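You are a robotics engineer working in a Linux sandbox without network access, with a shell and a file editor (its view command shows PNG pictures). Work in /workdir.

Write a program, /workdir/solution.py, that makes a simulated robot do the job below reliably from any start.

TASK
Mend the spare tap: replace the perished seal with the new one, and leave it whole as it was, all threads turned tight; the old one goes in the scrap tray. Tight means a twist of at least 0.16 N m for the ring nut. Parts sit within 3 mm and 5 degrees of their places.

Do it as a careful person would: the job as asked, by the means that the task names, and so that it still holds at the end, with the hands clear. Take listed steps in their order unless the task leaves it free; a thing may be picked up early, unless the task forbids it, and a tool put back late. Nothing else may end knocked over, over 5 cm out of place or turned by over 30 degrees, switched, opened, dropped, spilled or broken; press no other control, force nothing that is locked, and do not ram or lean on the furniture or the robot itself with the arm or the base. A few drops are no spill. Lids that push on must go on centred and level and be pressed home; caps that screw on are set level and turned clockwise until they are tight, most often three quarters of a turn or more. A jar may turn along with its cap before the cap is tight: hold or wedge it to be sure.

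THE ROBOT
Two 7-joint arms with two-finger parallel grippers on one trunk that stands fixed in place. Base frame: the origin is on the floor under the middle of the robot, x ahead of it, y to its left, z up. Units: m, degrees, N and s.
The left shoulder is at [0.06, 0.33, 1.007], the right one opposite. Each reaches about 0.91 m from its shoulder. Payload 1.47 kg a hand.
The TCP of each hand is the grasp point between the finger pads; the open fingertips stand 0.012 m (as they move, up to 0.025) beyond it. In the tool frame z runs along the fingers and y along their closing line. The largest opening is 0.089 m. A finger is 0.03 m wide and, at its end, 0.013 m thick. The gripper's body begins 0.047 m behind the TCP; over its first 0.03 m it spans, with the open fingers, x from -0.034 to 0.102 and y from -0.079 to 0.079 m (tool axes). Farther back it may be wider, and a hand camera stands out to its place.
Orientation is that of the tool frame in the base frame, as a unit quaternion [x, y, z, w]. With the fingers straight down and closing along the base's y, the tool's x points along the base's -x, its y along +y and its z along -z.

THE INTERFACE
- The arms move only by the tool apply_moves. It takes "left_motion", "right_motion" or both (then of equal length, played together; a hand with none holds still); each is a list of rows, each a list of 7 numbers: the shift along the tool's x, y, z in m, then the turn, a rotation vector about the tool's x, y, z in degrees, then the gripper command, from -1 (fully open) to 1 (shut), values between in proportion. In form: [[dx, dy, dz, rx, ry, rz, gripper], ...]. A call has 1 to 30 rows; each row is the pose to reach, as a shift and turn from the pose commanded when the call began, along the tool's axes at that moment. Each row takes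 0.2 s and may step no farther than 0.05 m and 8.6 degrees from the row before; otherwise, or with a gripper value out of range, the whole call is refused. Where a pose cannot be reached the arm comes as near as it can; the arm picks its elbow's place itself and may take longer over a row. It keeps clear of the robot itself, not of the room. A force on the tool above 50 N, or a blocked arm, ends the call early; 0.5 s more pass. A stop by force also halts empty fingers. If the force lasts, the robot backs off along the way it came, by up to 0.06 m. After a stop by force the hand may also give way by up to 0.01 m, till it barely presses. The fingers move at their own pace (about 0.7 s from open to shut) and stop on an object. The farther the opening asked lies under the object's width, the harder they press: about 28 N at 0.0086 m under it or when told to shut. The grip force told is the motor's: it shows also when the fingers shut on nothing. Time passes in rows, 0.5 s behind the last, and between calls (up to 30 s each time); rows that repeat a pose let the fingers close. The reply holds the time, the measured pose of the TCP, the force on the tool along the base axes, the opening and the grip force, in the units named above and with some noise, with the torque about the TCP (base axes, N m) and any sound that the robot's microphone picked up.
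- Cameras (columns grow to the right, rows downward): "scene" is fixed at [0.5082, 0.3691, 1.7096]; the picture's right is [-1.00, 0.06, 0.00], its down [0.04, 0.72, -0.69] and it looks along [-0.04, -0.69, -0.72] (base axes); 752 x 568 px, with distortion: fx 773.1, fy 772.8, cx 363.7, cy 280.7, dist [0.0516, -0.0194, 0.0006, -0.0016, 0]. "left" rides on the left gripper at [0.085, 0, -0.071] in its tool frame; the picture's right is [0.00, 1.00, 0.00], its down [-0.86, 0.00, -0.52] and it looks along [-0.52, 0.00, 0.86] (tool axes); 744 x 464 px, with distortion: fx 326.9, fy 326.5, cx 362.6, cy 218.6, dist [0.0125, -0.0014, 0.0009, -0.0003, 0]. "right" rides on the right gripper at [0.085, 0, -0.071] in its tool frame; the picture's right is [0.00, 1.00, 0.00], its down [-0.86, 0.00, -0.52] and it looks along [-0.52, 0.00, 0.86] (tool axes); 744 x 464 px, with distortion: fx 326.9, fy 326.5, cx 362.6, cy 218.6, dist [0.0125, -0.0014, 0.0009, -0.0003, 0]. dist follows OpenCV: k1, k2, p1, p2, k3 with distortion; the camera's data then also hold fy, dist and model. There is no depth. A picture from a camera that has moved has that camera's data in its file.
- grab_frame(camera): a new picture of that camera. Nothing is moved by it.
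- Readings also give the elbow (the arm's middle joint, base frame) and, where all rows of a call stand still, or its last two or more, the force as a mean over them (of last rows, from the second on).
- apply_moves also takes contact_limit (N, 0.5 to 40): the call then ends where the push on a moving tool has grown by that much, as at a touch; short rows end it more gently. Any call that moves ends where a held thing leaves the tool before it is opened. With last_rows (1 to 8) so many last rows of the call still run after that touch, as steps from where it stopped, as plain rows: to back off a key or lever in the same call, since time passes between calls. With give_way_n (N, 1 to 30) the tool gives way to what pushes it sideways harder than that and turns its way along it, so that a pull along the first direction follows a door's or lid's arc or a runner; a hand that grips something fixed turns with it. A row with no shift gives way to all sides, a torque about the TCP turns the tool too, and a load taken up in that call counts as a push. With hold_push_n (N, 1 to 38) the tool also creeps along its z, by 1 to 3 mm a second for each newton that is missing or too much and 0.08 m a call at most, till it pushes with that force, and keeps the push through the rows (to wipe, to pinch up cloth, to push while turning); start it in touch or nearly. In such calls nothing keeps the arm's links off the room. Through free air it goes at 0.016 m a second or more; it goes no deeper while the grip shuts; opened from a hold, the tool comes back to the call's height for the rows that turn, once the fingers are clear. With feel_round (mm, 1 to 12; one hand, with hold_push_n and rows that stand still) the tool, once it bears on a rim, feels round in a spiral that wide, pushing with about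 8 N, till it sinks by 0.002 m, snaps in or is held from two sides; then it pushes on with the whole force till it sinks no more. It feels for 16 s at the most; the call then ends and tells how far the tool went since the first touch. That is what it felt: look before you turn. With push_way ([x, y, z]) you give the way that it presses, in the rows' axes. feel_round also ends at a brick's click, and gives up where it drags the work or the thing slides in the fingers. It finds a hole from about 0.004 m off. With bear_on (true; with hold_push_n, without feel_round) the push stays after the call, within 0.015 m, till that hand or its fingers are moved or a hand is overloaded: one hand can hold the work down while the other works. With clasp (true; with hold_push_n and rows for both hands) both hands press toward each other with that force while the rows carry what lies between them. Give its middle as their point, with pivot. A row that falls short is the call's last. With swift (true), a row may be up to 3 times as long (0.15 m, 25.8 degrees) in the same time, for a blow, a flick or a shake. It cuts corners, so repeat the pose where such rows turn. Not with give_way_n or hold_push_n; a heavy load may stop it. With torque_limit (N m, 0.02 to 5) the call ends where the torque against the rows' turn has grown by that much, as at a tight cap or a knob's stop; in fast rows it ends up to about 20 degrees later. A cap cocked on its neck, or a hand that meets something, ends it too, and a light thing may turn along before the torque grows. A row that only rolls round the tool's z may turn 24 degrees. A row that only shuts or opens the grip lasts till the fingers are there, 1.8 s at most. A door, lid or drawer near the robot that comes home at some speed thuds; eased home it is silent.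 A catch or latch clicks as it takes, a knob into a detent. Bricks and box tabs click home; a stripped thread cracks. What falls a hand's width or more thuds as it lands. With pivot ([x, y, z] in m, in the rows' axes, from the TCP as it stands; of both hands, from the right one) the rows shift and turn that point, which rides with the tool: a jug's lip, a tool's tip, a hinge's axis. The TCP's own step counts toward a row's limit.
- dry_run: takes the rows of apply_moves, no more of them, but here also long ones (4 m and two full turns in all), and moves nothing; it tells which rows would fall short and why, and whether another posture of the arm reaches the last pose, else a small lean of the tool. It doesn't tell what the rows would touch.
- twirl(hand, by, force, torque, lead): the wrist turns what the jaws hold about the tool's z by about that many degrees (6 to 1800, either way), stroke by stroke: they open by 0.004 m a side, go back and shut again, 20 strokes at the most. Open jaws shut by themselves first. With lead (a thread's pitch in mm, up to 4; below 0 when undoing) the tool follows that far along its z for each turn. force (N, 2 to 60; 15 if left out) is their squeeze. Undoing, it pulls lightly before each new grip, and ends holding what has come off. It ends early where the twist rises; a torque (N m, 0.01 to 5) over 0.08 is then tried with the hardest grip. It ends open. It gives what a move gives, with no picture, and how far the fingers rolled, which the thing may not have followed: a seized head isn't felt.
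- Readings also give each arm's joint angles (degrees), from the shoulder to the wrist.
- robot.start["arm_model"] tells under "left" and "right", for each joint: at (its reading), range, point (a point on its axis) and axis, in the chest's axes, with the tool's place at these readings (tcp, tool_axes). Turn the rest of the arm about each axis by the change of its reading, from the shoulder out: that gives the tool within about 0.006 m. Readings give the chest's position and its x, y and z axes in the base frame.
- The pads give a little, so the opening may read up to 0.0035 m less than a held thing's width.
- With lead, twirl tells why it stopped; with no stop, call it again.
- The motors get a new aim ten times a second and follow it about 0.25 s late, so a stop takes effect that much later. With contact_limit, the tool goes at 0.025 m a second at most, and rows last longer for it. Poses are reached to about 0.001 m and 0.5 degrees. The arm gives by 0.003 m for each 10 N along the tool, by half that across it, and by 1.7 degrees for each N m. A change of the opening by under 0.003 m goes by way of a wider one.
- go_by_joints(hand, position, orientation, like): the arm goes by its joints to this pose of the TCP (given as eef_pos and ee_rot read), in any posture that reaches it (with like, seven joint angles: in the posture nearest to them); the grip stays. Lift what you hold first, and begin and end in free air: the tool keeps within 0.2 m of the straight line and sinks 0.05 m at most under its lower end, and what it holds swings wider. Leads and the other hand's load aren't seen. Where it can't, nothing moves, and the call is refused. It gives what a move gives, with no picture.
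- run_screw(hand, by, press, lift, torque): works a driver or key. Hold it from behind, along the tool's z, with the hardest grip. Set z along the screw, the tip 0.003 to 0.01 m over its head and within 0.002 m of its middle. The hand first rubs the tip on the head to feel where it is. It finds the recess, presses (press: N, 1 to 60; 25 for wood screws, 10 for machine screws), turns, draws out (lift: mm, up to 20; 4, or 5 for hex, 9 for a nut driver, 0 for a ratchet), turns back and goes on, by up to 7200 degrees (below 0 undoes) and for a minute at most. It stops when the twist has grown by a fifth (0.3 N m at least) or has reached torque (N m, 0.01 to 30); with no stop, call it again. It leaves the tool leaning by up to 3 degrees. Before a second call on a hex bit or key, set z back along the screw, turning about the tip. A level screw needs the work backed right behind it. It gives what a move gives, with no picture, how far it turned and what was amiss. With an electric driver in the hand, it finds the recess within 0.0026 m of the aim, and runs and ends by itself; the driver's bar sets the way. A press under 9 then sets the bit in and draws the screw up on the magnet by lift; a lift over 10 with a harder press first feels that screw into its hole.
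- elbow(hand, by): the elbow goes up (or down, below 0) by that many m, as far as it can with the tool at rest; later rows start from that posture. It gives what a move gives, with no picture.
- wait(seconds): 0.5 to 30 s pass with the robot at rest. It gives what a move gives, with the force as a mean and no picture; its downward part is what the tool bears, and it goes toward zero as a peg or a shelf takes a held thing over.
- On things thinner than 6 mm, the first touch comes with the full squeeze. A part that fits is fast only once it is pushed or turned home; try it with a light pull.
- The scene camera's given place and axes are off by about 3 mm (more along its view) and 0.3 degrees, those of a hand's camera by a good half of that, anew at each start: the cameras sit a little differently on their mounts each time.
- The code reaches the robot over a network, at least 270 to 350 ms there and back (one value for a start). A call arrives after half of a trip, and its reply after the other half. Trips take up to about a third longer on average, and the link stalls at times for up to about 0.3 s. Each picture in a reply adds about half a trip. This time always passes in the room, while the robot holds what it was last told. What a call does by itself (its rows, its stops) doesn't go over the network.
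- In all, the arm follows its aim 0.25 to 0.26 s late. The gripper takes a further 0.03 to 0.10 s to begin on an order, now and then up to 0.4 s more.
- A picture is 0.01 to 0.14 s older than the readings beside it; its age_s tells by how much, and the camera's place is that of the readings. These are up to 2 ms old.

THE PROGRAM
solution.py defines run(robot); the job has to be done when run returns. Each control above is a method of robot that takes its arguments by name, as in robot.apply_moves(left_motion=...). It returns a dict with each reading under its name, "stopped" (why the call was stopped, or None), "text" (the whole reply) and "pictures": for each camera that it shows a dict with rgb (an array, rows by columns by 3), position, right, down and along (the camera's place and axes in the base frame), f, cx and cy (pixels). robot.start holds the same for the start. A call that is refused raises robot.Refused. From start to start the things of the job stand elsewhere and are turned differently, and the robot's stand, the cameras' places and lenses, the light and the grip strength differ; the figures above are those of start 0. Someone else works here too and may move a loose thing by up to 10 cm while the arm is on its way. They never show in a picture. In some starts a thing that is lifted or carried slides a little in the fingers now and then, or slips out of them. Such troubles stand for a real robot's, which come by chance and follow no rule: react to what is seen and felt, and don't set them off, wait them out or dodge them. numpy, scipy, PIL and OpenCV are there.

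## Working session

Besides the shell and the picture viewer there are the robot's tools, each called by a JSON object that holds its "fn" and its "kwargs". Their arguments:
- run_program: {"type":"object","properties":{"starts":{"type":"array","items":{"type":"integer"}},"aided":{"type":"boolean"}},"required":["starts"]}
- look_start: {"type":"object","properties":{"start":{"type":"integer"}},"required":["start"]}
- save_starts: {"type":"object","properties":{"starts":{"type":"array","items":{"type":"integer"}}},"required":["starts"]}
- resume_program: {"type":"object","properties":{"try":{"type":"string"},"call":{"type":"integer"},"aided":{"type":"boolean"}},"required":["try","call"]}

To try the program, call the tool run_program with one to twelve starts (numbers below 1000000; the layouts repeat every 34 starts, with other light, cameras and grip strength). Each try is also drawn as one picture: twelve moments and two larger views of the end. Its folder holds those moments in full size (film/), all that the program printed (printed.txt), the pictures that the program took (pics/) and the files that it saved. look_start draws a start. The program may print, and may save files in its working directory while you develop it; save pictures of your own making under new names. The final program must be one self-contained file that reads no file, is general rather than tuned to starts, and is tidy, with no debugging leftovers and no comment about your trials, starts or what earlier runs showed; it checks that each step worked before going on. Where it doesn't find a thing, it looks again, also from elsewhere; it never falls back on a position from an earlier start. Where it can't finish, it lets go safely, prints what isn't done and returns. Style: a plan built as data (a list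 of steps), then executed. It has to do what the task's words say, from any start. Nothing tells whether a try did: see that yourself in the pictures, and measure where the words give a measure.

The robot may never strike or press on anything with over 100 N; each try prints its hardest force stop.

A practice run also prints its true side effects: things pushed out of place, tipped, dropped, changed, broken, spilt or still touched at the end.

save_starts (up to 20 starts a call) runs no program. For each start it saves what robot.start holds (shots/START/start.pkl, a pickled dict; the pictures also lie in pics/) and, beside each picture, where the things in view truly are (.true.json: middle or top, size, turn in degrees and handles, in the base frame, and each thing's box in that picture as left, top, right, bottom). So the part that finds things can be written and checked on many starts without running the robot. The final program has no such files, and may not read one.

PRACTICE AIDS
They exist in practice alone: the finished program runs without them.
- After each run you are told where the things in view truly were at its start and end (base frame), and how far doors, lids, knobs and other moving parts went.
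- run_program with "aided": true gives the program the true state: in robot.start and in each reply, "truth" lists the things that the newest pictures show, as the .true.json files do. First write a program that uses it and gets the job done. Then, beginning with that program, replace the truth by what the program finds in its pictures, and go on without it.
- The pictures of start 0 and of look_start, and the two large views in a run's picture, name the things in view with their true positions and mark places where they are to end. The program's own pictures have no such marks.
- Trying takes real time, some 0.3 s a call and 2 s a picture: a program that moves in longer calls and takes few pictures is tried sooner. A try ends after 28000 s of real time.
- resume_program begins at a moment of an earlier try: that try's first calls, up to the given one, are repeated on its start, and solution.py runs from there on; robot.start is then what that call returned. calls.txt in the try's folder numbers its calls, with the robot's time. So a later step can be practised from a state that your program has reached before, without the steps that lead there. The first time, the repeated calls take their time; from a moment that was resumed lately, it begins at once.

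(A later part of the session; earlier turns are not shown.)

```bash
cd /workdir; ls; ls src dev; wc -l src/* dev/*; cat build.sh; cat src/a_geom.py src/b_view.py
```

```text
build.sh
dev
pics
runs
shots
solution.py
src
start0
tab.py
dev:
a1.py
acc.py
acc2.py
calshape.py
cam.py
data.py
e1.py
e2.py
e3.py
e4.py
e5.py
hooks.py
kin.py
lib0.py
m1.py
mock.py
mont.py
params.json
s1.py
shp.py
stubs.py
t1.py
t2.py
t3.py
t4.py
tseek.py
vz.py

src:
a_geom.py
b_view.py
bb_shape.py
c_parts.py
d_arm.py
e_bench.py
f_job.py
   109 src/a_geom.py
   166 src/b_view.py
   173 src/bb_shape.py
   136 src/c_parts.py
   231 src/d_arm.py
   125 src/e_bench.py
   335 src/f_job.py
    87 dev/a1.py
    19 dev/acc.py
    12 dev/acc2.py
    45 dev/calshape.py
    28 dev/cam.py
    13 dev/data.py
    18 dev/e1.py
    18 dev/e2.py
    16 dev/e3.py
    14 dev/e4.py
    29 dev/e5.py
    34 dev/hooks.py
    18 dev/kin.py
    51 dev/lib0.py
    69 dev/m1.py
    65 dev/mock.py
    15 dev/mont.py
     0 dev/params.json
    29 dev/s1.py
    69 dev/shp.py
    50 dev/stubs.py
    45 dev/t1.py
    64 dev/t2.py
    18 dev/t3.py
    15 dev/t4.py
    39 dev/tseek.py
    40 dev/vz.py
  2195 total
#!/bin/bash
# usage: build.sh [extra files...]
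cd /workdir && cat src/*.py "$@" > solution.py && python3 -c "import ast;ast.parse(open('solution.py').read())" && wc -l solution.py
"""Mends the spare tap: strips it, changes the seal and puts it together again."""
from dataclasses import dataclass, field
from functools import cached_property, lru_cache
from itertools import combinations, islice, product, takewhile

import cv2
import numpy as np
from scipy import ndimage
from scipy.optimize import least_squares
from scipy.spatial.transform import Rotation


class Setback(Exception):
    """A step went wrong in a way that another go may mend."""


# ---------------------------------------------------------------- geometry

UP = np.array([0.0, 0.0, 1.0])


def turn(degrees):
    """Rotation matrix of a rotation vector."""
    return cv2.Rodrigues(np.radians(degrees, dtype=float))[0]


def pose(position=(0, 0, 0), axes=np.eye(3)):
    matrix = np.eye(4)
    matrix[:3, :3], matrix[:3, 3] = axes, position
    return matrix


def nudge(six):
    """Pose of a shift (m) and a rotation vector (degrees)."""
    return pose(six[:3], turn(six[3:]))


def nudges(sixes, frame):
    """Movements of the base frame for many shifts and turns, given about a frame's origin along its axes."""
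    moves = np.tile(np.eye(4), (len(sixes), 1, 1))
    moves[:, :3, :3], moves[:, :3, 3] = Rotation.from_rotvec(sixes[:, 3:], degrees=True).as_matrix(), sixes[:, :3]
    return frame @ moves @ np.linalg.inv(frame)


def six_of(matrix):
    return np.r_[matrix[:3, 3], Rotation.from_matrix(matrix[:3, :3]).as_rotvec(degrees=True)]


def apply(matrix, points):
    return points @ matrix[:3, :3].T + matrix[:3, 3]


def unit(vectors):
    return vectors / (np.linalg.norm(vectors, axis=-1, keepdims=True) + 1e-12)


def raised(matrix, by):
    return pose(UP * by) @ matrix


def heading(degrees):
    angle = np.radians(degrees)
    return np.stack([np.cos(angle), np.sin(angle), 0 * angle], -1)


def bearing(vector):
    return np.degrees(np.arctan2(vector[1], vector[0]))


def wrap(degrees):
    return (degrees + 180) % 360 - 180


def upright(position, yaw=0.0):
    return pose(position, turn(UP * yaw))


def tilt_of(matrix):
    return np.degrees(np.arccos(np.clip(matrix[2, 2], -1, 1)))


FINGERS_DOWN = np.diag([1.0, -1.0, -1.0])


def tool(position, yaw, lean=0.0):
    """Tool pose with the camera towards yaw and the fingers leaning that way."""
    return pose(position, turn(UP * yaw) @ turn([0, -lean, 0]) @ FINGERS_DOWN)


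def swing_and_yaw(matrix):
    """Splits a tool's orientation into its lean (a rotation vector) and its yaw."""
    back = -matrix[:3, 2]
    axis = np.cross(UP, back)
    size = np.linalg.norm(axis)
    swing = axis / max(size, 1e-9) * np.degrees(np.arctan2(size, back[2]))
    return swing, bearing(turn(-swing) @ matrix[:3, 0])


def grid(centre, half, step):
    """A level square of points round the centre."""
    ticks = np.arange(-round(half / step), round(half / step) + 1) * step
    x, y = np.meshgrid(ticks, ticks, indexing="ij")
    return np.stack([x, y, 0 * x], -1) + centre


def blur(image, sigma):
    return cv2.GaussianBlur(image, (0, 0), sigma)


# ---------------------------------------------------------------- pictures

class View:
    """A white-balanced picture with the camera that took it."""

    def __init__(self, picture, mount=np.eye(4)):
        axes = np.transpose([picture["right"], picture["down"], picture["along"]])
        self.given = pose(picture["position"], axes)
        self.pose = self.given @ mount
        self.focal = np.array([picture["f"], picture["fy"]])
        self.middle = np.array([picture["cx"], picture["cy"]])
        self.dist = picture["dist"]
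        self.hand = self.opening = None     # of the hand that carries the camera
        rgb = picture["rgb"].astype(np.float32)
        light = rgb.mean(2, keepdims=True)
        exposed = (light[..., 0] > 25) & (light[..., 0] < 235)
        self.rgb = rgb / np.median((rgb / (light + 1e-3))[exposed], 0)
        self.shade = np.log(self.rgb.mean(2) + 15)

    def project(self, points):
        local = (points - self.pose[:3, 3]) @ self.pose[:3, :3]
        x, y = np.moveaxis(local[..., :2] / np.maximum(local[..., 2:], 1e-3), -1, 0)
        k1, k2, p1, p2, _ = self.dist
        r = np.minimum(x * x + y * y, 3)
        gain = 1 + k1 * r + k2 * r * r + 2 * p1 * y + 2 * p2 * x
        return np.stack([x * gain + p2 * r, y * gain + p1 * r], -1) * self.focal + self.middle

    def shows(self, points):
        pixels = self.project(points)
        return ((pixels > 2) & (pixels < np.array(self.shade.shape[::-1]) - 3)).all(-1)

    def sample(self, image, points, outside=0.0):
        """The image's values where a two-dimensional array of points shows."""
        pixels = self.project(points).astype(np.float32)
        return cv2.remap(image, pixels, None, cv2.INTER_LINEAR, borderValue=[outside] * 3)

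    def texture(self, points):
        """The fine grain on a grid of points, with strong edges damped."""
        flat = self.sample(self.shade, points, np.nan)
        return np.tanh(np.nan_to_num(blur(flat, 0.8) - blur(flat, 3)) / 0.08)

    @cached_property
    def tints(self):
        """How much each pixel is of each colour, from 0 to 1."""
        r, g, b = cv2.split(blur(self.rgb, 0.7))
        warmth = (r - b) / (r + 20)
        amounts = {
            "red": np.minimum((r - g) / (r + 20) - 0.2, 0.6 - 1.6 * (g - b) / (abs(r - b) + 10)) / 0.25,
            "blue": ((b - r) / (b + 20) - 0.15) / 0.3,
            "yellow": np.minimum((g - b) / (g + 20) - 0.2, (g - 0.55 * r) / (r + 20) * 3) / 0.3,
            "brass": np.minimum((g - b) / (g + 20) - 0.03, g / 200 - 0.2) / 0.15,
            "brown": np.minimum(warmth - 0.1, 0.8 - g / (r + 1)) / 0.1,
            "white": np.minimum((g - 85) / 50, 2.5 - 10 * abs(warmth)),
        }
        amounts["chrome"] = amounts["white"]
        return {colour: np.clip(amount, 0, 1) for colour, amount in amounts.items()}

    @cached_property
    def edges(self):
        """Edges as vectors at twice their angle, so that both senses agree; sharp first, then ever wider."""
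        soft = np.sqrt(blur(self.rgb, 0.7) + 10)
        slopes = ((cv2.Sobel(soft, -1, 1, 0) + 1j * cv2.Sobel(soft, -1, 0, 1)) ** 2).mean(2)
        slopes /= cv2.dilate(abs(slopes), np.ones((3, 3))) + 2.0
        sharp = np.dstack([slopes.real, slopes.imag]).astype(np.float32)
        return [blur(sharp, sigma) * np.hypot(1, sigma / 0.9) for sigma in (0.4, 1.2, 2.5)]


def likeness(first, second):
    """Local correlation of two textures."""
    spread = (blur(first * first, 4) + 0.01) * (blur(second * second, 4) + 0.01)
    return blur(first * second, 4) / np.sqrt(spread)


def find_stand(views, radius=0.053):
    """Where most views agree on the red stand of the tap, or None."""
    step, best, where = 0.005, 1.15, None
    size = 2 * round(radius / step) - 1
    disc = cv2.getStructuringElement(cv2.MORPH_ELLIPSE, (size, size)).astype(np.float32)
    reds = [view.tints["red"] for view in views]
    for height in np.arange(0.6, 1.15, 0.01):
        points = grid([0.55, 0, height], 0.65, step)
        shares = [cv2.filter2D(view.sample(red, points), -1, disc / disc.sum()) for view, red in zip(views, reds)]
        votes = np.sqrt(np.maximum(shares, 0)).sum(0)
        if votes.max() > best:
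            best, where = votes.max(), points.reshape(-1, 3)[votes.argmax()]
    return where


def texture_matches(views, centre, step, reach, half=14):
    """Pairs of (view, ray) that meet on the same speck of the worktop."""
    points = grid(centre, 0.26, step)
    flats = [view.texture(points) for view in views]
    wide = half + reach
    spots = range(wide, len(points) - wide, 2 * half)
    for (a, b), i, j in product(combinations(range(len(views)), 2), spots, spots):
        patch = flats[a][i - half:i + half + 1, j - half:j + half + 1]
        if not patch.all():
            continue
        window = flats[b][i - wide:i + wide + 1, j - wide:j + wide + 1]
        score = cv2.matchTemplate(window, patch, cv2.TM_CCOEFF_NORMED)
        u, v = np.unravel_index(score.argmax(), score.shape)
        if score[u, v] > 0.65 and 0 < min(u, v) and max(u, v) < 2 * reach:
            low, top, high = np.transpose([score[u - 1:u + 2, v], score[u, v - 1:v + 2]])
            shift = np.array([u, v]) - reach + (low - high) / (2 * (low + high - 2 * top))
            ends = (views[a], points[i, j]), (views[b], points[i, j] + np.r_[shift, 0] * step)
            yield [(view.given, apply(np.linalg.inv(view.pose), point)) for view, point in ends]


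def calibrate(views, centre):
    """The hand camera's error on its mount and the worktop's height."""
    unknown = np.r_[np.zeros(6), centre[2]]
    for step, reach in (0.002, 12), (0.0012, 4):
        matches = list(texture_matches(views, np.r_[centre[:2], unknown[6]], step, reach))
        if len(matches) < 25:
            raise Setback("the pictures of the worktop do not agree")
        given, rays = (np.array([[end[k] for end in match] for match in matches]) for k in (0, 1))

        def gaps(x):
            cameras = given @ nudge(x[:6])
            ways = np.einsum("nkij,nkj->nki", cameras[..., :3, :3], rays)
            hits = cameras[..., :3, 3] + ways * ((x[6] - cameras[..., 2, 3]) / ways[..., 2])[..., None]
            return np.r_[(hits[:, 0] - hits[:, 1])[:, :2].ravel() / 0.0004, x[:3] / 0.002, x[3:6] / 0.3]

        for loss in "soft_l1", "cauchy":
            unknown = least_squares(gaps, unknown, loss=loss, x_scale=[1e-3] * 3 + [0.2] * 3 + [1e-3]).x
        for view in views:
            view.pose = view.given @ nudge(unknown[:6])
    return nudge(unknown[:6]), unknown[6]


class Worktop:
    """A map of the bare worktop: the places whose grain two views agree on."""

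    STEP = 0.002

    def __init__(self, views, centre):
        self.points = grid(centre, 0.5, self.STEP)
        grains = [view.texture(self.points) for view in views]
        pairs = list(combinations(range(len(views)), 2))
        agreement = np.array([likeness(grains[a], grains[b]) for a, b in pairs])
        means = np.array([(grains[a] + grains[b]) / 2 for a, b in pairs])
        self.grain = np.take_along_axis(means, agreement.argmax(0)[None], 0)[0]
        bare = ndimage.binary_closing(agreement.max(0) > 0.65, iterations=3)
        self.bare = ndimage.binary_opening(bare, iterations=5)
        self.footing = self.headroom = None

    def read(self, layer, points):
        cells = np.rint((points[..., :2] - self.points[0, 0, :2]) / self.STEP).astype(int)
        return layer[tuple(np.moveaxis(cells.clip(0, len(layer) - 1), -1, 0))]

    def complete(self, columns, shoulder):
        """Counts in what known things hide; the air before the worktop's edge is free for the hand."""
        known = self.bare.copy()
        for x, y, radius, _ in columns:
            known |= np.hypot(self.points[..., 0] - x, self.points[..., 1] - y) < radius + 0.03
        pieces, _ = ndimage.label(ndimage.binary_closing(known, iterations=5))
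        middle = len(known) // 2
        known = pieces == pieces[middle, middle]
        outward = (self.points - shoulder) * [1, 1, 0]
        distance = np.linalg.norm(outward, axis=-1)
        before = np.any([self.read(known, shoulder + outward * k) for k in np.arange(1, 4, 0.15)], 0)
        free = known | (before & (distance < distance[middle, middle]))
        self.footing = ndimage.distance_transform_edt(known) * self.STEP
        self.headroom = (ndimage.distance_transform_edt(free) - ndimage.distance_transform_edt(~free)) * self.STEP
```

```bash
cd /workdir; cat src/bb_shape.py src/c_parts.py
```

```text
# ---------------------------------------------------------------- shapes and how they show in pictures

def lathe(*profile, sides=36):
    """Rows of corners of a turned body, from its profile (radius, height) in mm."""
    round_about = heading(np.linspace(0, 360, sides, endpoint=False))
    return np.array([max(radius, 0.1) * round_about + UP * height for radius, height in profile]) / 1000


def block(low, high):
    """Rows of corners of a box between two corners in mm."""
    square = np.array([[1, -1, 0], [1, 1, 0], [-1, 1, 0], [-1, -1, 0]])
    rows = np.array([square * size + UP * level for size, level in ((0.01, -1), (1, -1), (1, 1), (0.01, 1))])
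    return (np.add(high, low) + rows * np.subtract(high, low)) / 2000


def pipe(radius, start, end, round_end=False):
    """Rows of corners of a round bar between two points in mm."""
    way = np.subtract(end, start)
    dome = heading(np.array([0, 30, 60, 90]))[:, :2] if round_end else np.array([[1, 0], [0, 0]])
    rows = lathe((0, 0), (radius, 0), *(dome * radius + [0, np.linalg.norm(way)]), sides=20)
    return apply(pose(np.divide(start, 1000), Rotation.align_vectors(way, UP)[0].as_matrix()), rows)


class Shape:
    """A surface of four-cornered faces, made from bodies (colour, rows of corners)."""

    def __init__(self, *bodies):
        faces, colours, ends, pairs = [], [], [], []
        for colour, rows in bodies:
            beside, above = np.roll(rows, -1, 1), np.roll(rows, -1, 0)
            index = len(colours) + np.arange(rows[..., 0].size).reshape(rows.shape[:2])
            faces += [*np.stack([rows, beside, np.roll(beside, -1, 0), above], 2).reshape(-1, 4, 3)]
            colours += [*np.repeat(np.broadcast_to(colour, len(rows)), rows.shape[1])]
            for axis, other in enumerate((beside, above)):
                ends += [*np.stack([rows, other], 2).reshape(-1, 2, 3)]
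                pairs += [*np.stack([index, np.roll(index, 1, axis)], 2).reshape(-1, 2)]
        self.faces, self.colours, ends = np.array(faces), np.array(colours), np.array(ends)
        spans = np.cross(self.faces[:, 2] - self.faces[:, 0], self.faces[:, 3] - self.faces[:, 1])
        self.normals = unit(spans)
        counts = np.ceil(np.linalg.norm(ends[:, 1] - ends[:, 0], axis=1) / 0.0045 - 0.1).astype(int)
        shares = np.concatenate([(np.arange(count) + 0.5) / count for count in counts])[:, None]
        starts, ways = np.repeat(ends[:, 0], counts, 0), np.repeat(ends[:, 1] - ends[:, 0], counts, 0)
        self.marks, self.strokes = starts + shares * ways, ways / np.repeat(counts, counts)[:, None]
        self.pairs = np.repeat(pairs, counts, 0)
        dice, areas = np.random.default_rng(0), np.linalg.norm(spans, axis=1)
        self.spotted = dice.choice(len(areas), 300, p=areas / areas.sum())
        self.spots = np.einsum("nk,nki->ni", dice.dirichlet([1.5] * 4, 300), self.faces[self.spotted])
        self.middle = self.spots.mean(0)


def hidden(view, points, things):
    """Which points lie behind a face of the things (shape, pose)."""
    pixels = view.project(points)
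    gone = np.zeros(len(points), bool)
    for shape, where in things:
        faces, normals = apply(where, shape.faces), shape.normals @ where[:3, :3].T
        corners, levels = view.project(faces), (faces[:, 0] * normals).sum(1)
        near = ((corners.max(1) > pixels.min(0)) & (corners.min(1) < pixels.max(0))).all(1)
        near &= normals @ view.pose[:3, 3] > levels
        corners = corners[near]
        covered = points @ normals[near].T < levels[near] - 0.0006
        for start, end in zip(corners.transpose(1, 0, 2), np.roll(corners, -1, 1).transpose(1, 0, 2)):
            outward = (end - start) @ [[0, 1], [-1, 0]]
            covered &= pixels @ outward.T <= (start * outward).sum(1)
        gone |= covered.any(1)
    return gone


class Outline:
    """The edges and colours that a shape at a pose should show in one view, with other things before it."""

    def __init__(self, view, shape, where, others=None):
        self.view = view
        normals = shape.normals @ where[:3, :3].T
        sight = unit(view.pose[:3, 3] - apply(where, shape.faces.mean(1)))
        facing = (normals * sight).sum(1)
        # Chrome is bright only where it mirrors the ceiling rather than the dark worktop.
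        mirrored = np.clip((2 * facing * normals[:, 2] - sight[:, 2]) / 0.3, 0.15, 1)
        light = np.where(shape.colours == "chrome", mirrored, 1) * (facing > 0)
        one, other = shape.pairs.T
        crease = (normals[one] * normals[other]).sum(1) < 0.85
        contrast = np.maximum(abs(light[one] - light[other]), 0.5 * crease * np.minimum(light[one], light[other]))
        shown = np.flatnonzero(contrast > 0.07)
        lit = np.flatnonzero((light * (facing > 0.2))[shape.spotted] > 0.7)
        marks, spots = apply(where, shape.marks[shown]), apply(where, shape.spots[lit])
        points, count = np.r_[marks, spots], len(marks)
        seen = own = ~hidden(view, points, [(shape, where)])
        if others is not None:
            seen = own & view.shows(points) & ~hidden(view, points, others)
        along = (view.project(marks + shape.strokes[shown] @ where[:3, :3].T) - view.project(marks)) @ [1, 1j]
        weights, across = contrast[shown] * abs(along), -(along / (abs(along) + 1e-9)) ** 2
        self.whole, self.part = weights[own[:count]].sum(), weights[seen[:count]].sum()
        self.marks = marks[seen[:count]]
        self.wanted = (np.c_[across.real, across.imag] * weights[:, None])[seen[:count]]
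        colours = shape.colours[shape.spotted[lit]]
        self.spots = {colour: spots[seen[count:] & (colours == colour)] for colour in set(colours[seen[count:]])}

    def thinned(self):
        """The outline with just enough points for a wide search."""
        weights = np.linalg.norm(self.wanted, axis=1)
        kept = np.searchsorted(np.cumsum(weights), (np.arange(60) + 0.5) / 60 * weights.sum())
        self.marks, self.wanted = self.marks[kept], unit(self.wanted[kept]) * self.part / 60
        self.spots = {colour: spots[::4] for colour, spots in self.spots.items()}
        return self

    def match(self, moves, width):
        """For each movement, the length of outline that lies on edges, and the share of the colours that show."""
        def at(image, points):
            return self.view.sample(image, points @ moves[:, :3, :3].transpose(0, 2, 1) + moves[:, None, :3, 3])

        if len(self.marks) < 5:
            return np.zeros((2, len(moves)))
        edges = np.einsum("nki,ki->n", at(self.view.edges[width], self.marks), self.wanted)
        colours = sum(at(self.view.tints[colour], spots).sum(1) for colour, spots in self.spots.items())
        return np.array([edges, 0 * edges + colours * self.part / max(sum(map(len, self.spots.values())), 1)])


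@dataclass
class Sighting:
    """How well a shape at a pose agrees with the pictures, each from 0 to about 1."""

    pose: np.ndarray
    edges: float
    colour: float
    visible: float

    @property
    def merit(self):
        return (self.edges + 0.4 * self.colour) * min(1.0, 1.6 * self.visible)


def agreement(outlines, moves, width):
    """The agreement of edges and of colours for each movement."""
    total = sum(outline.part for outline in outlines) + 1e-9
    return np.concatenate([sum(outline.match(batch, width) for outline in outlines)
                           for batch in np.array_split(moves, len(moves) // 2000 + 1)], 1) / total


def fit(views, shape, where, spread, others, axes=np.eye(3)):
    """Settles a shape on the pictures' edges; spread is the doubt about its shifts and turns along the axes."""
    dice, spread = np.random.default_rng(0), np.array(spread, float)
    frame = pose(apply(where, shape.middle), axes)
    mean, scatter, found = np.zeros(6), np.eye(6), where
    for width, rounds in (2, 3), (1, 3), (0, 7):
        outlines = [Outline(view, shape, found, others(view)) for view in views]
        undo = where @ np.linalg.inv(found)
        for _ in range(rounds):
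            tries = dice.multivariate_normal(mean, scatter, 25 * np.count_nonzero(spread) ** 2 // 2 + 30)
            edges, colour = agreement(outlines, nudges(tries * spread, frame) @ undo, width)
            best = tries[np.argsort(edges + 0.1 * colour - 0.004 * (tries ** 2).sum(1))[-len(tries) // 7:]]
            scatter = 0.1 * scatter + 0.9 * (best - mean).T @ (best - mean) / len(best)
            mean = best.mean(0)
        found = nudges(mean[None] * spread, frame)[0] @ where
    outlines = [Outline(view, shape, found, others(view)) for view in views]
    visible = max(outline.part / (outline.whole + 1e-9) for outline in outlines)
    return Sighting(found, *agreement(outlines, np.eye(4)[None], 0)[:, 0], visible)


def candidates(views, shape, starts, reach):
    """The likeliest distinct poses among the starts, each shifted about the level by up to reach."""
    shifts = grid(np.zeros(3), reach, 0.005).reshape(-1, 3)
    moves = nudges(np.c_[shifts, 0 * shifts], np.eye(4))
    ranked = []
    for where in starts:
        edges, colour = agreement([Outline(view, shape, where).thinned() for view in views], moves, 2)
        merits = edges + 0.4 * colour
        ranked += [(merits[index], moves[index] @ where) for index in np.argsort(merits)[-40:]]
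    kept = []
    for _, where in sorted(ranked, key=lambda each: -each[0]):
        spots = apply(where, shape.spots[:20])
        if all(abs(spots - other).max() > 0.018 for other in kept):
            kept.append(spots)
            yield where
# ---------------------------------------------------------------- the tap and its parts

@dataclass(eq=False)
class Thing:
    """Something on the worktop. Its frame lies at the bottom of its bore, with x along its lever or tube."""

    name: str
    shape: Shape
    bulk: list              # upright columns (x, y, radius, top) that enclose it
    width: float = 0.0      # where the fingers hold it
    bite: float = 0.0       # height of the fingertips over its underside
    seat: float = 0.0       # height of its place on the tap over the worktop
    round: bool = True
    rests: list = field(default_factory=lambda: [np.eye(4)])    # the ways it can lie, the upright one first
    pose: np.ndarray = None
    yaw: float = 0.0        # its heading on the tap

    @property
    def middle(self):
        return apply(self.pose, self.shape.middle)

    @property
    def tipped(self):
        return tilt_of(self.pose) > 40

    def columns(self, where):
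        """Upright columns (x, y, radius, top) in the base frame that enclose the thing at that pose."""
        if tilt_of(where) > 40:
            return np.insert(apply(where, self.shape.spots[:120]) + UP * 0.002, 2, 0.005, 1)
        bulk = np.array(self.bulk)
        tops = apply(where, bulk[:, [0, 1, 3]])
        return np.c_[tops[:, :2], bulk[:, 2], tops[:, 2] + bulk[:, 2] * np.sin(np.radians(tilt_of(where)))]


POST_TOP, SPINDLE_TOP = 0.133, 0.167
THREAD_PITCH, THREAD_LENGTH = 0.0015, 0.009
TUBE_RISE, TUBE_GRIP = 17, np.array([0.055, 0, 0.030])
TRAY_HALF, TRAY_FLOOR, TRAY_RIM = (0.06, 0.045), 0.004, 0.022


def ring(colour, inner=18, outer=24, height=8):
    return colour, lathe((inner, 0.5), (outer, 0.5), (outer, height), (inner, height))


def tap_body():
    shape = Shape(("red", lathe((0, 3), (53.5, 3), (53.5, 13), (45, 22), (33.5, 25), (33.5, 36), (0, 36))),
                  ("chrome", lathe((0, 36), (24, 36), (24, 60), (0, 60))),
                  ("brass", lathe((0, 60), (15.5, 60), (15.5, 112), (17, 112), (17, 133), (0, 133))),
                  ("blue", lathe((0, 133), (14.5, 133), (14.5, 143.5), (0, 143.5))),
                  ("white", block((-4.4, -4.4, 143.5), (4.4, 4.4, 168))))
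    bulk = [(0, 0, 0.056, 0.03), (0, 0, 0.033, 0.04), (0, 0, 0.024, 0.06), (0, 0, 0.017, 0.143), (0, 0, 0.007, SPINDLE_TOP),
            (-0.06, 0, 0.007, 0.025), *((-0.074, y, 0.007, 0.025) for y in (0, -0.014, -0.028, -0.042))]
    return Thing("tap", shape, bulk, round=False)


def scrap_tray():
    angles = np.add.outer([0, 90, 180, 270], [0, 30, 60, 90]).ravel()
    corners = np.repeat([[1, 1, 0], [-1, 1, 0], [-1, -1, 0], [1, -1, 0]], 4, 0) * [0.0485, 0.0335, 0]
    outer, inner = corners + heading(angles) * 0.0115, corners + heading(angles) * 0.0085
    rows = [outer / 100, outer, outer + UP * TRAY_RIM, inner + UP * TRAY_RIM, inner + UP * 0.006, inner / 100 + UP * 0.004]
    bulk = [(x, y, 0.003, TRAY_RIM) for x in np.linspace(-0.057, 0.057, 11) for y in np.linspace(-0.042, 0.042, 8)
            if abs(x) > 0.056 or abs(y) > 0.041]
    return Thing("scrap tray", Shape(("yellow", np.array(rows))), bulk, round=False)


def grounded(shape, axes):
    """The pose that has a shape, so turned, touch a level floor under its middle."""
    return pose(np.r_[-(axes @ shape.middle)[:2], -(shape.faces @ axes[2]).min()], axes)


def lying(shape, *downs):
    """Poses of a shape on the floor, with each of these directions of it pointing down."""
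    return [grounded(shape, Rotation.align_vectors(-UP, down)[0].as_matrix()) for down in downs]


def make_parts():
    dot = lathe((0, 25), (2.3, 25), (2.3, 26), (0, 26), sides=12)
    handle = Shape(("chrome", lathe((0, 0), (19, 0), (18.3, 21.5), (9, 24.3), (0, 25.3))),
                   ("chrome", apply(nudge([0.012, 0, 0, 0, -7.7, 0]), block((0, -8, 17.5), (77, 8, 22.5)))),
                   ("blue", dot + [0, 0.004, 0]), ("red", dot - [0, 0.004, 0]))
    shroud = Shape((["white"] + ["chrome"] * 3 + ["white"] * 3,
                    lathe((25.5, 0), (28, 0), (28, 25), (22, 31), (8.5, 31), (8.5, 26), (25.5, 22))))
    spout = Shape(ring("chrome", 18, 24.5, 42), ("chrome", pipe(10.5, (22, 0, 20.5), (63, 0, 23.5))),
                  ("chrome", pipe(10.5, (59, 0, 22.7), (140.5, 0, 55.3), round_end=True)),
                  ("chrome", pipe(11, (140.5, 0, 15), (140.5, 0, 47))))
    nut = Shape(ring("brass", 18.2, 23, 14))
    lever = [(x, 0, 0.012, 0.033) for x in (0.025, 0.042, 0.059, 0.076)]
    tube = [(x, 0, 0.012, 0.026 + 0.3 * x) for x in np.arange(0.035, 0.145, 0.015)]
    parts = [
        Thing("handle", handle, [(0, 0, 0.019, 0.03), *lever], 0.038, 0.003, 0.153, False,
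              lying(handle, (0, 0, -1), (0.13, 1, 0), (0.13, -1, 0), (-0.08, 0, 1))),
        Thing("shroud", shroud, [(0, 0, 0.028, 0.031)], 0.056, 0.005, 0.120,
              rests=lying(shroud, (0, 0, -1), (0, 0, 1), (0, 1, 0))),
        Thing("ring nut", nut, [(0, 0, 0.023, 0.014)], 0.046, 0.003, 0.1185, rests=[np.eye(4), *lying(nut, (0, 1, 0))]),
        Thing("slip ring", Shape(ring("white")), [(0, 0, 0.024, 0.008)], 0.048, 0.0015, 0.110),
        Thing("spout", spout, [(0, 0, 0.0245, 0.042), *tube], 0.021, 0.0, 0.068, False,
              lying(spout, (0.12, 0, -1), (0.1, 1, 0), (0.1, -1, 0), (-0.145, 0, 1))),
        Thing("old seal", Shape(ring("brown")), [(0, 0, 0.024, 0.008)], 0.048, 0.0012, 0.060),
        Thing("new seal", Shape(ring("blue")), [(0, 0, 0.024, 0.008)], 0.048, 0.0015, 0.060),
    ]
    return {part.name: part for part in parts}


def grips(part):
    """Ways to hold an upright part: (cost, tool pose in the part's frame)."""
    if part.name == "spout":
        tube = turn([0, -TUBE_RISE, 0])[:, 0]
        for roll in 0, -12, 12, -24, 24:
            yield abs(roll) * 2e-4, pose(TUBE_GRIP, turn(tube * roll)) @ tool(UP * 0.014, 180)
        return
    ways = product(range(0, 360, 15), (0, 15, 30, 55)) if part.round else product((0, -20, 20), (0, -20, 20))
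    for yaw, lean in ways:
        # The fingers' lowest corner goes where the pads cover most of the part's flank.
        side = np.copysign(0.015, lean)
        corner = -0.004 / np.tan(np.radians(2 * lean)) if lean else -side
        at_corner = tool(heading(yaw) * corner + UP * part.bite, yaw, lean)
        cost = abs(lean) * 2e-4 + (0 if part.round else abs(yaw) * 3e-5)
        yield cost, at_corner @ pose([side, 0, -fingertip(part.width)])


def pinches(part):
    """Ways to take hold of a part that has fallen over: (width, tool pose in the part's frame)."""
    if part.name == "handle":
        places = [(0.005, [0.046, 0, 0.025], turn([0, -7.7, 0]) @ turn([90, 0, 0])), (part.width, UP * 0.012, np.eye(3))]
    elif part.name == "spout":
        places = [(part.width, TUBE_GRIP, turn([0, -TUBE_RISE, 0]) @ turn([spin, 0, 0])) for spin in range(0, 180, 15)]
    else:
        places = [(part.width, part.shape.middle * [0, 0, 0.8], turn(UP * spin)) for spin in range(0, 180, 10)]
    for (width, centre, axes), flip, pitch in product(places, (0, 180), range(0, 360, 12)):
        grip = pose(centre, axes @ turn([0, pitch, 0]) @ turn(UP * flip)) @ pose(UP * (0.008 - fingertip(width)))
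        x, y, z = apply(np.linalg.inv(grip), part.shape.spots).T
        beside = (abs(x) < 0.018) & (abs(y) > width / 2 + 0.003) & (z < fingertip(width) + 0.003)
        if not beside.any() and z.min() > -0.04:
            yield width, grip
```

```bash
cd /workdir; cat src/d_arm.py src/e_bench.py
```

```text
# ---------------------------------------------------------------- the arm

WIDEST = 0.089


def fingertip(opening):
    """How far the fingertips stand beyond the TCP; they swing on links of 55 mm."""
    return np.sqrt(0.055 ** 2 - (opening / 2 - 0.009) ** 2) - 0.030


@lru_cache
def hand_points(opening):
    """Points that fill the hand, in the tool frame."""
    gap = opening / 2
    halves = [
        ((-0.015, 0.015), (gap, gap + 0.013), (-0.015, fingertip(opening))),
        ((-0.018, 0.018), (gap, gap + 0.032), (-0.047, -0.018)),
        ((-0.034, 0.034), (0, 0.06 + 0.2 * opening), (-0.13, -0.047)),
        ((0.073, 0.112), (0, 0.022), (-0.10, -0.06)),
        ((-0.065, 0.08), (0, 0.03), (-0.13, -0.087)),
        ((-0.05, 0.05), (0, 0.05), (-0.22, -0.13)),
    ]
    points = []
    for box in halves:
        spacing = 0.014 if box[2][1] > -0.08 else 0.03
        ticks = [np.linspace(low, high, int(np.ceil((high - low) / spacing)) + 1) for low, high in box]
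        points += [point for point in product(*ticks) if any(v in ends for v, ends in zip(point, box))]
    return np.r_[points, np.multiply(points, [1, -1, 1])]


@lru_cache(4)
def finger_shape(opening):
    gap, tip = opening * 500, fingertip(opening) * 1000
    halves = [block((-15, gap, -18), (15, gap + 13, tip)), block((-17, gap, -55), (17, gap + 30, -18))]
    return Shape(*(("black", rows) for half in halves for rows in (half, half * [-1, -1, 1])))


class Arm:
    """One arm. It keeps track of the commanded pose, from which all rows count."""

    ROLL_LIMIT = 168

    def __init__(self, robot, side):
        self.robot, self.side, self.reply = robot, side, robot.start
        self.model = {name: np.array(value) for name, value in robot.start["arm_model"][side].items()}
        self.chest = pose(robot.start["chest position"], np.transpose(robot.start["chest axes"]))
        self.shoulder = apply(self.chest, self.model["point"][1])
        self.hand_sign = 1 if side == "right" else -1
        self.aim = self.measured
        self.command = -1.0
        self.camera = np.linalg.inv(self.measured) @ View(robot.start["pictures"][side]).given
        self.mount = np.eye(4)

    def reading(self, name):
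        return np.array(self.reply[f"{self.side}_{name}"])

    @property
    def measured(self):
        return pose(self.reading("eef_pos"), Rotation.from_quat(self.reading("ee_rot")).as_matrix())

    @property
    def opening(self):
        return float(self.reading("opening"))

    @property
    def force(self):
        return self.reading("mean force" if f"{self.side}_mean force" in self.reply else "force")

    @property
    def wrist_roll(self):
        """The last joint's angle, clockwise from above."""
        return self.hand_sign * self.reading("joint angles")[6]

    def heard(self, sound):
        return any(sound in line for line in self.reply["text"].splitlines() if "heard" in line)

    def azimuth(self, position):
        return bearing(position - self.shoulder)

    def twist(self, target):
        """The hand's yaw against the plane of the arm, which the last joint has to supply."""
        return wrap(swing_and_yaw(target)[1] - self.azimuth(target[:3, 3]))

    def wrist(self, target):
        """The wrist's centre: behind the hand and set off towards the shoulder."""
        along = target[:3, 2]
        behind = target[:3, 3] - 0.247 * along
        aside = np.cross(np.cross(along, self.shoulder - behind), along)
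        return behind + 0.076 * aside / np.linalg.norm(aside)

    def stretch(self, target):
        """How far the wrist has to be from the shoulder; at 0.649 the arm is straight."""
        return np.linalg.norm(self.wrist(target) - self.shoulder)

    def reaches(self, target):
        wrist = self.wrist(target) - self.shoulder
        return (np.linalg.norm(wrist) < 0.64 and np.hypot(*wrist[:2]) > 0.17
                and abs(self.twist(target)) < self.ROLL_LIMIT)

    def drawn_in(self, target):
        """The pose moved towards the shoulder until the arm is long enough for it."""
        for _ in range(40):
            if self.stretch(target) > 0.64:
                target = pose(heading(self.azimuth(target[:3, 3])) * -0.005) @ target
        return target

    def look(self):
        """A picture from the hand's camera, with the hand's pose at that moment."""
        view = View(self.robot.grab_frame(camera=self.side)["pictures"][self.side], self.mount)
        view.hand, view.opening = view.given @ np.linalg.inv(self.camera), self.opening
        return view

    def send(self, rows, **options):
        """Plays rows; tells whether a limit given in the options ended them."""
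        motion = [[float(value) for value in (*row, self.command)] for row in rows]
        self.reply = self.robot.apply_moves(**{f"{self.side}_motion": motion}, **options)
        stopped, last = self.reply["stopped"], np.array(rows[-1])
        if stopped and "contact_limit" in options and "row's line" in stopped:
            reached = six_of(np.linalg.inv(self.aim) @ self.measured)
            last *= reached[:3] @ last[:3] / (last[:3] @ last[:3])
            self.aim = self.aim @ nudge(last)
            return True
        self.aim = self.aim @ nudge(last)
        error = six_of(np.linalg.inv(self.aim) @ self.measured)
        astray = np.linalg.norm(error[:3]) > 0.012 or np.linalg.norm(error[3:]) > 5
        if stopped or astray or "hold_push_n" in options:
            self.aim = self.measured
        elif len(rows) > 2 and np.allclose(rows[-1], rows[-3]) and np.linalg.norm(self.force) < 3:
            self.aim = self.aim @ nudge(0.4 * error)
        if stopped and "torque_limit" in options and "torque grew" in stopped:
            return True
        if stopped or (astray and not options):
            raise Setback(stopped or "the arm fell short")
        return False

    def between(self, start, end, pace):
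        """Poses from start to end, turning the way that the last joint allows."""
        (swing, yaw), (last_swing, _) = swing_and_yaw(start), swing_and_yaw(end)
        way = end[:3, 3] - start[:3, 3]
        by = self.twist(end) - self.twist(start) + self.azimuth(end[:3, 3]) - self.azimuth(start[:3, 3])
        count = int(max(np.linalg.norm(way) / pace, (abs(by) + np.linalg.norm(last_swing - swing)) / 8)) + 1
        return [pose(start[:3, 3] + t * way, turn(swing + t * (last_swing - swing))) @ tool(0, yaw + t * by)
                for t in np.arange(1, count + 1) / count]

    def move(self, *targets, pace=0.03, rest=2, **options):
        poses = [self.aim]
        for target in targets:
            poses += self.between(poses[-1], target, pace)
        poses = poses[1:] + poses[-1:] * rest
        while poses:
            rows = [six_of(np.linalg.inv(self.aim) @ each) for each in poses[:30]]
            rows = list(takewhile(lambda row: np.linalg.norm(row[3:]) < 165, rows))
            if self.send(rows, **options):
                return True
            poses = poses[len(rows):]
        return False

    def feel(self, target, limit):
        """Moves gently; tells whether something stopped the hand."""
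        return self.move(target, pace=0.004, contact_limit=limit)

    def roll(self, degrees, advance=0.0, pace=23, **options):
        """Turns clockwise about the tool's axis while advancing along it."""
        count = int(abs(degrees) / pace) + 1
        shares = [*np.arange(1, count + 1) / count, 1, 1]
        return self.send([np.array([0, 0, advance, 0, 0, degrees]) * share for share in shares], **options)

    def set_opening(self, opening):
        self.command = float(np.clip(1 - 2 * opening / WIDEST, -1, 1))
        self.send([np.zeros(6)])

    def change_posture(self, target, like):
        orientation = Rotation.from_matrix(target[:3, :3]).as_quat()
        self.reply = self.robot.go_by_joints(hand=self.side, position=target[:3, 3].tolist(),
                                             orientation=orientation.tolist(), like=[float(q) for q in like])
        self.aim = self.measured
        if self.reply["stopped"]:
            raise Setback(self.reply["stopped"])

    def linkage(self, joints):
        """The tool's pose and each joint's point and axis at these readings."""
        model, link, points, axes = self.model, self.chest, [], []
        for point, axis, change in zip(model["point"], model["axis"], joints - model["at"]):
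            points.append(apply(link, point))
            axes.append(link[:3, :3] @ axis)
            link = link @ pose(point, turn(axis * change)) @ pose(-point)
        return link @ pose(model["tcp"], model["tool_axes"].T), np.array(points), np.array(axes)

    def follow(self, joints, target, rounds=3):
        """The joints that reach the target with the least movement, as the arm's own control finds them."""
        for _ in range(rounds):
            hand, points, axes = self.linkage(joints)
            error = np.r_[target[:3, 3] - hand[:3, 3], cv2.Rodrigues(target[:3, :3] @ hand[:3, :3].T)[0].ravel()]
            jacobian = np.r_[np.cross(axes, hand[:3, 3] - points).T, axes.T]
            change = np.degrees(jacobian.T @ np.linalg.solve(jacobian @ jacobian.T + 1e-5 * np.eye(6), error))
            joints = joints + change / max(1, abs(change).max() / 15)
        return joints

    def elbow_out(self, joints, path):
        """How far the elbow will stand out beyond the shoulder along a path."""
        most = -np.inf
        for target in path:
            joints = self.follow(joints, target)
            most = max(most, self.hand_sign * (self.shoulder - self.linkage(joints)[1][3])[1])
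        return most

    def tuck(self, *targets):
        """Swivels the elbow so that it stays in on the way to these poses."""
        path = [self.aim]
        for target in targets:
            path += self.between(path[-1], target, 0.05)
        now = self.reading("joint angles")
        if self.elbow_out(now, path) < 0.02 and abs(now[2]) < 55:
            return
        swivels = [[now]]
        for way in 1, -1:
            steps = [now]
            for _ in range(5):
                steps = [*steps, self.follow(steps[-1] + way * np.array([-15, 0, 15, 0, 0, 0, 0]), self.aim, 6)]
                swivels.append(steps)
        best = min(swivels, key=lambda steps: max(self.elbow_out(steps[-1], path), 0.005)
                   + 1e-3 * len(steps) + 1e-3 * max(abs(steps[-1][2]) - 40, 0))
        for joints in best[1:]:
            self.change_posture(path[0], joints)

    def unfold(self, target):
        """Goes to a pose with the elbow up and the last joint mid-range."""
        half = self.hand_sign * self.azimuth(target[:3, 3]) / 2
        self.change_posture(target, self.follow(np.array([half, -15, half, 80, 0, 90, 0]), target, 20))


# ---------------------------------------------------------------- the bench

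class Bench:
    """What is known of the things on the worktop, and how pictures put that right."""

    CONVINCING = 0.6

    def __init__(self):
        self.parts, self.tap, self.tray = make_parts(), tap_body(), scrap_tray()
        self.worktop = None

    @property
    def axis(self):
        """The point of the worktop under the tap's post."""
        return self.tap.pose[:3, 3]

    def things(self, *but):
        every = self.tap, self.tray, *self.parts.values()
        return [thing for thing in every if thing not in but and thing.pose is not None]

    def columns(self, *but):
        return np.concatenate([thing.columns(thing.pose) for thing in self.things(*but)])

    def seat(self, part):
        return upright(self.axis + UP * part.seat, part.yaw)

    def height(self, part):
        return part.pose[2, 3] - self.axis[2]

    def on_post(self, part):
        return np.hypot(*(part.pose[:3, 3] - self.axis)[:2]) < 0.025 and self.height(part) > 0.05

    def seated(self, part):
        """Whether the part lies level at its place; the nut may still be up on its thread."""
        slack = 0.003 + THREAD_LENGTH * (part.name == "ring nut")
        return self.on_post(part) and tilt_of(part.pose) < 5 and self.height(part) < part.seat + slack

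    def in_tray(self, part):
        offset = apply(np.linalg.inv(self.tray.pose), part.middle)
        return (abs(offset[:2]) < np.subtract(TRAY_HALF, 0.02)).all() and offset[2] < 0.015

    def settle(self, views, thing, where, spread, axes=np.eye(3)):
        """Fits a thing near a pose; spread is the doubt in mm and degrees."""
        def others(view):
            return [(each.shape, each.pose) for each in self.things(thing)] + [(finger_shape(view.opening), view.hand)]

        return fit(views, thing.shape, where, np.multiply(spread, [0.001] * 3 + [1] * 3), others, axes)

    def on_worktop(self, views, thing, where):
        """A sighting near a pose on the worktop; the thing may also lean on something."""
        turns = 0 if thing.round and abs(where[2, 2]) > 0.9 else 3
        flat = self.settle(views, thing, where, [3, 3, 0.7, 0, 0, turns])
        if flat.edges > 0.5 or flat.merit < 0.35:
            return flat
        leaning = self.settle(views, thing, raised(flat.pose, 0.003), [3, 3, 3, 8, 8, turns])
        return leaning if leaning.edges > flat.edges + 0.12 and self.possible(thing, leaning.pose) else flat

    def possible(self, thing, where):
        lowest = apply(where, thing.shape.faces)[..., 2].min() - self.axis[2]
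        return -0.003 < lowest < 0.03

    def along_post(self, views, part):
        """A sighting of a part on the post, at its place or caught higher up."""
        was = 0 if part.round else bearing(part.pose[:3, 0])
        home = self.settle(views, part, upright(self.axis + UP * part.seat, was), [0.7, 0.7, 1, 0, 0, 3 * (not part.round)])
        starts = [upright(self.axis + UP * height, was) @ pose(axes=turn(heading(way) * tilt))
                  for height in np.arange(part.seat + 0.003, SPINDLE_TOP + 0.004, 0.004)
                  for tilt, way in ((0, 0), *product([15], range(0, 360, 60)))]
        if home.edges > 0.5 and home.merit > self.CONVINCING:
            return home
        caught = [self.settle(views, part, where, [1.5, 1.5, 2, 5, 5, 3 * (not part.round)])
                  for where in islice(candidates(views, part.shape, starts, 0.005), 4)]
        best = max(caught, key=lambda sighting: sighting.merit)
        return best if best.merit > home.merit + 0.08 and best.pose[2, 3] > home.pose[2, 3] + 0.002 else home

    def accept(self, thing, sighting):
        """Believes a sighting if it is convincing."""
        note("   sighting", thing.name, sighting.pose[:3, 3], round(tilt_of(sighting.pose)), round(bearing(sighting.pose[:3, 0]), 1), np.round([sighting.edges, sighting.colour, sighting.visible, sighting.merit], 2))
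        if sighting.merit < self.CONVINCING:
            return False
        thing.pose = sighting.pose
        return True

    def confirm(self, views, thing):
        """Whether the pictures show the thing about where it was thought to be."""
        if thing.pose is None:
            return False
        if self.on_post(thing):
            return self.accept(thing, self.along_post(views, thing))
        return self.accept(thing, self.on_worktop(views, thing, thing.pose))

    def seek(self, views, thing, centre, reach):
        """Whether the pictures show the thing, lying in any way, round that point of the worktop."""
        views = [view for view in views if view.shows(centre)]
        starts = [upright(centre, yaw) @ rest for rest in thing.rests
                  for yaw in ([0] if thing.round and abs(rest[2, 2]) > 0.9 else range(0, 360, 6))]
        sightings = [self.on_worktop(views, thing, where)
                     for where in islice(candidates(views, thing.shape, starts, reach), 8 * bool(views))]
        return bool(views) and self.accept(thing, max(sightings, key=lambda sighting: sighting.merit))

    def take_stock(self, views, stand):
        """Finds the tap with the parts on it, and maps the worktop round it."""
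        parts = self.parts
        self.tap.pose = upright(stand)
        for name, spread in ("tap", 5), ("shroud", 1.5):
            thing = parts.get(name, self.tap)
            sighting = self.settle(views, thing, self.seat(thing), [spread, spread, 0, 0, 0, 0])
            self.tap.pose = raised(sighting.pose, -thing.seat)
        for part in parts.values():
            if part.round and part.name != "new seal":
                part.pose = self.seat(part)
        for part in parts["handle"], parts["spout"]:
            starts = [self.seat(part) @ upright(0, yaw) for yaw in range(0, 360, 5)]
            where = next(candidates(views[1::2], part.shape, starts, 0))
            if not self.accept(part, self.settle(views, part, where, [0.5, 0.5, 0.5, 0, 0, 2])):
                raise Setback(f"the tap's {part.name} is not to be seen")
            part.yaw = bearing(part.pose[:3, 0])
            part.pose = self.seat(part)
        self.tap.pose = upright(self.axis, parts["spout"].yaw)
        points = grid(self.axis + UP * 0.008, 0.4, 0.004)
        for thing in self.tray, parts["new seal"]:
            shades = np.sort([view.sample(view.tints[thing.shape.colours[0]], points) for view in views], 0)
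            peak = points.reshape(-1, 3)[blur(shades[-3], 5).argmax()]
            self.seek(views, thing, peak - UP * 0.008, 0.03)
        self.worktop = Worktop(views, self.axis)
```

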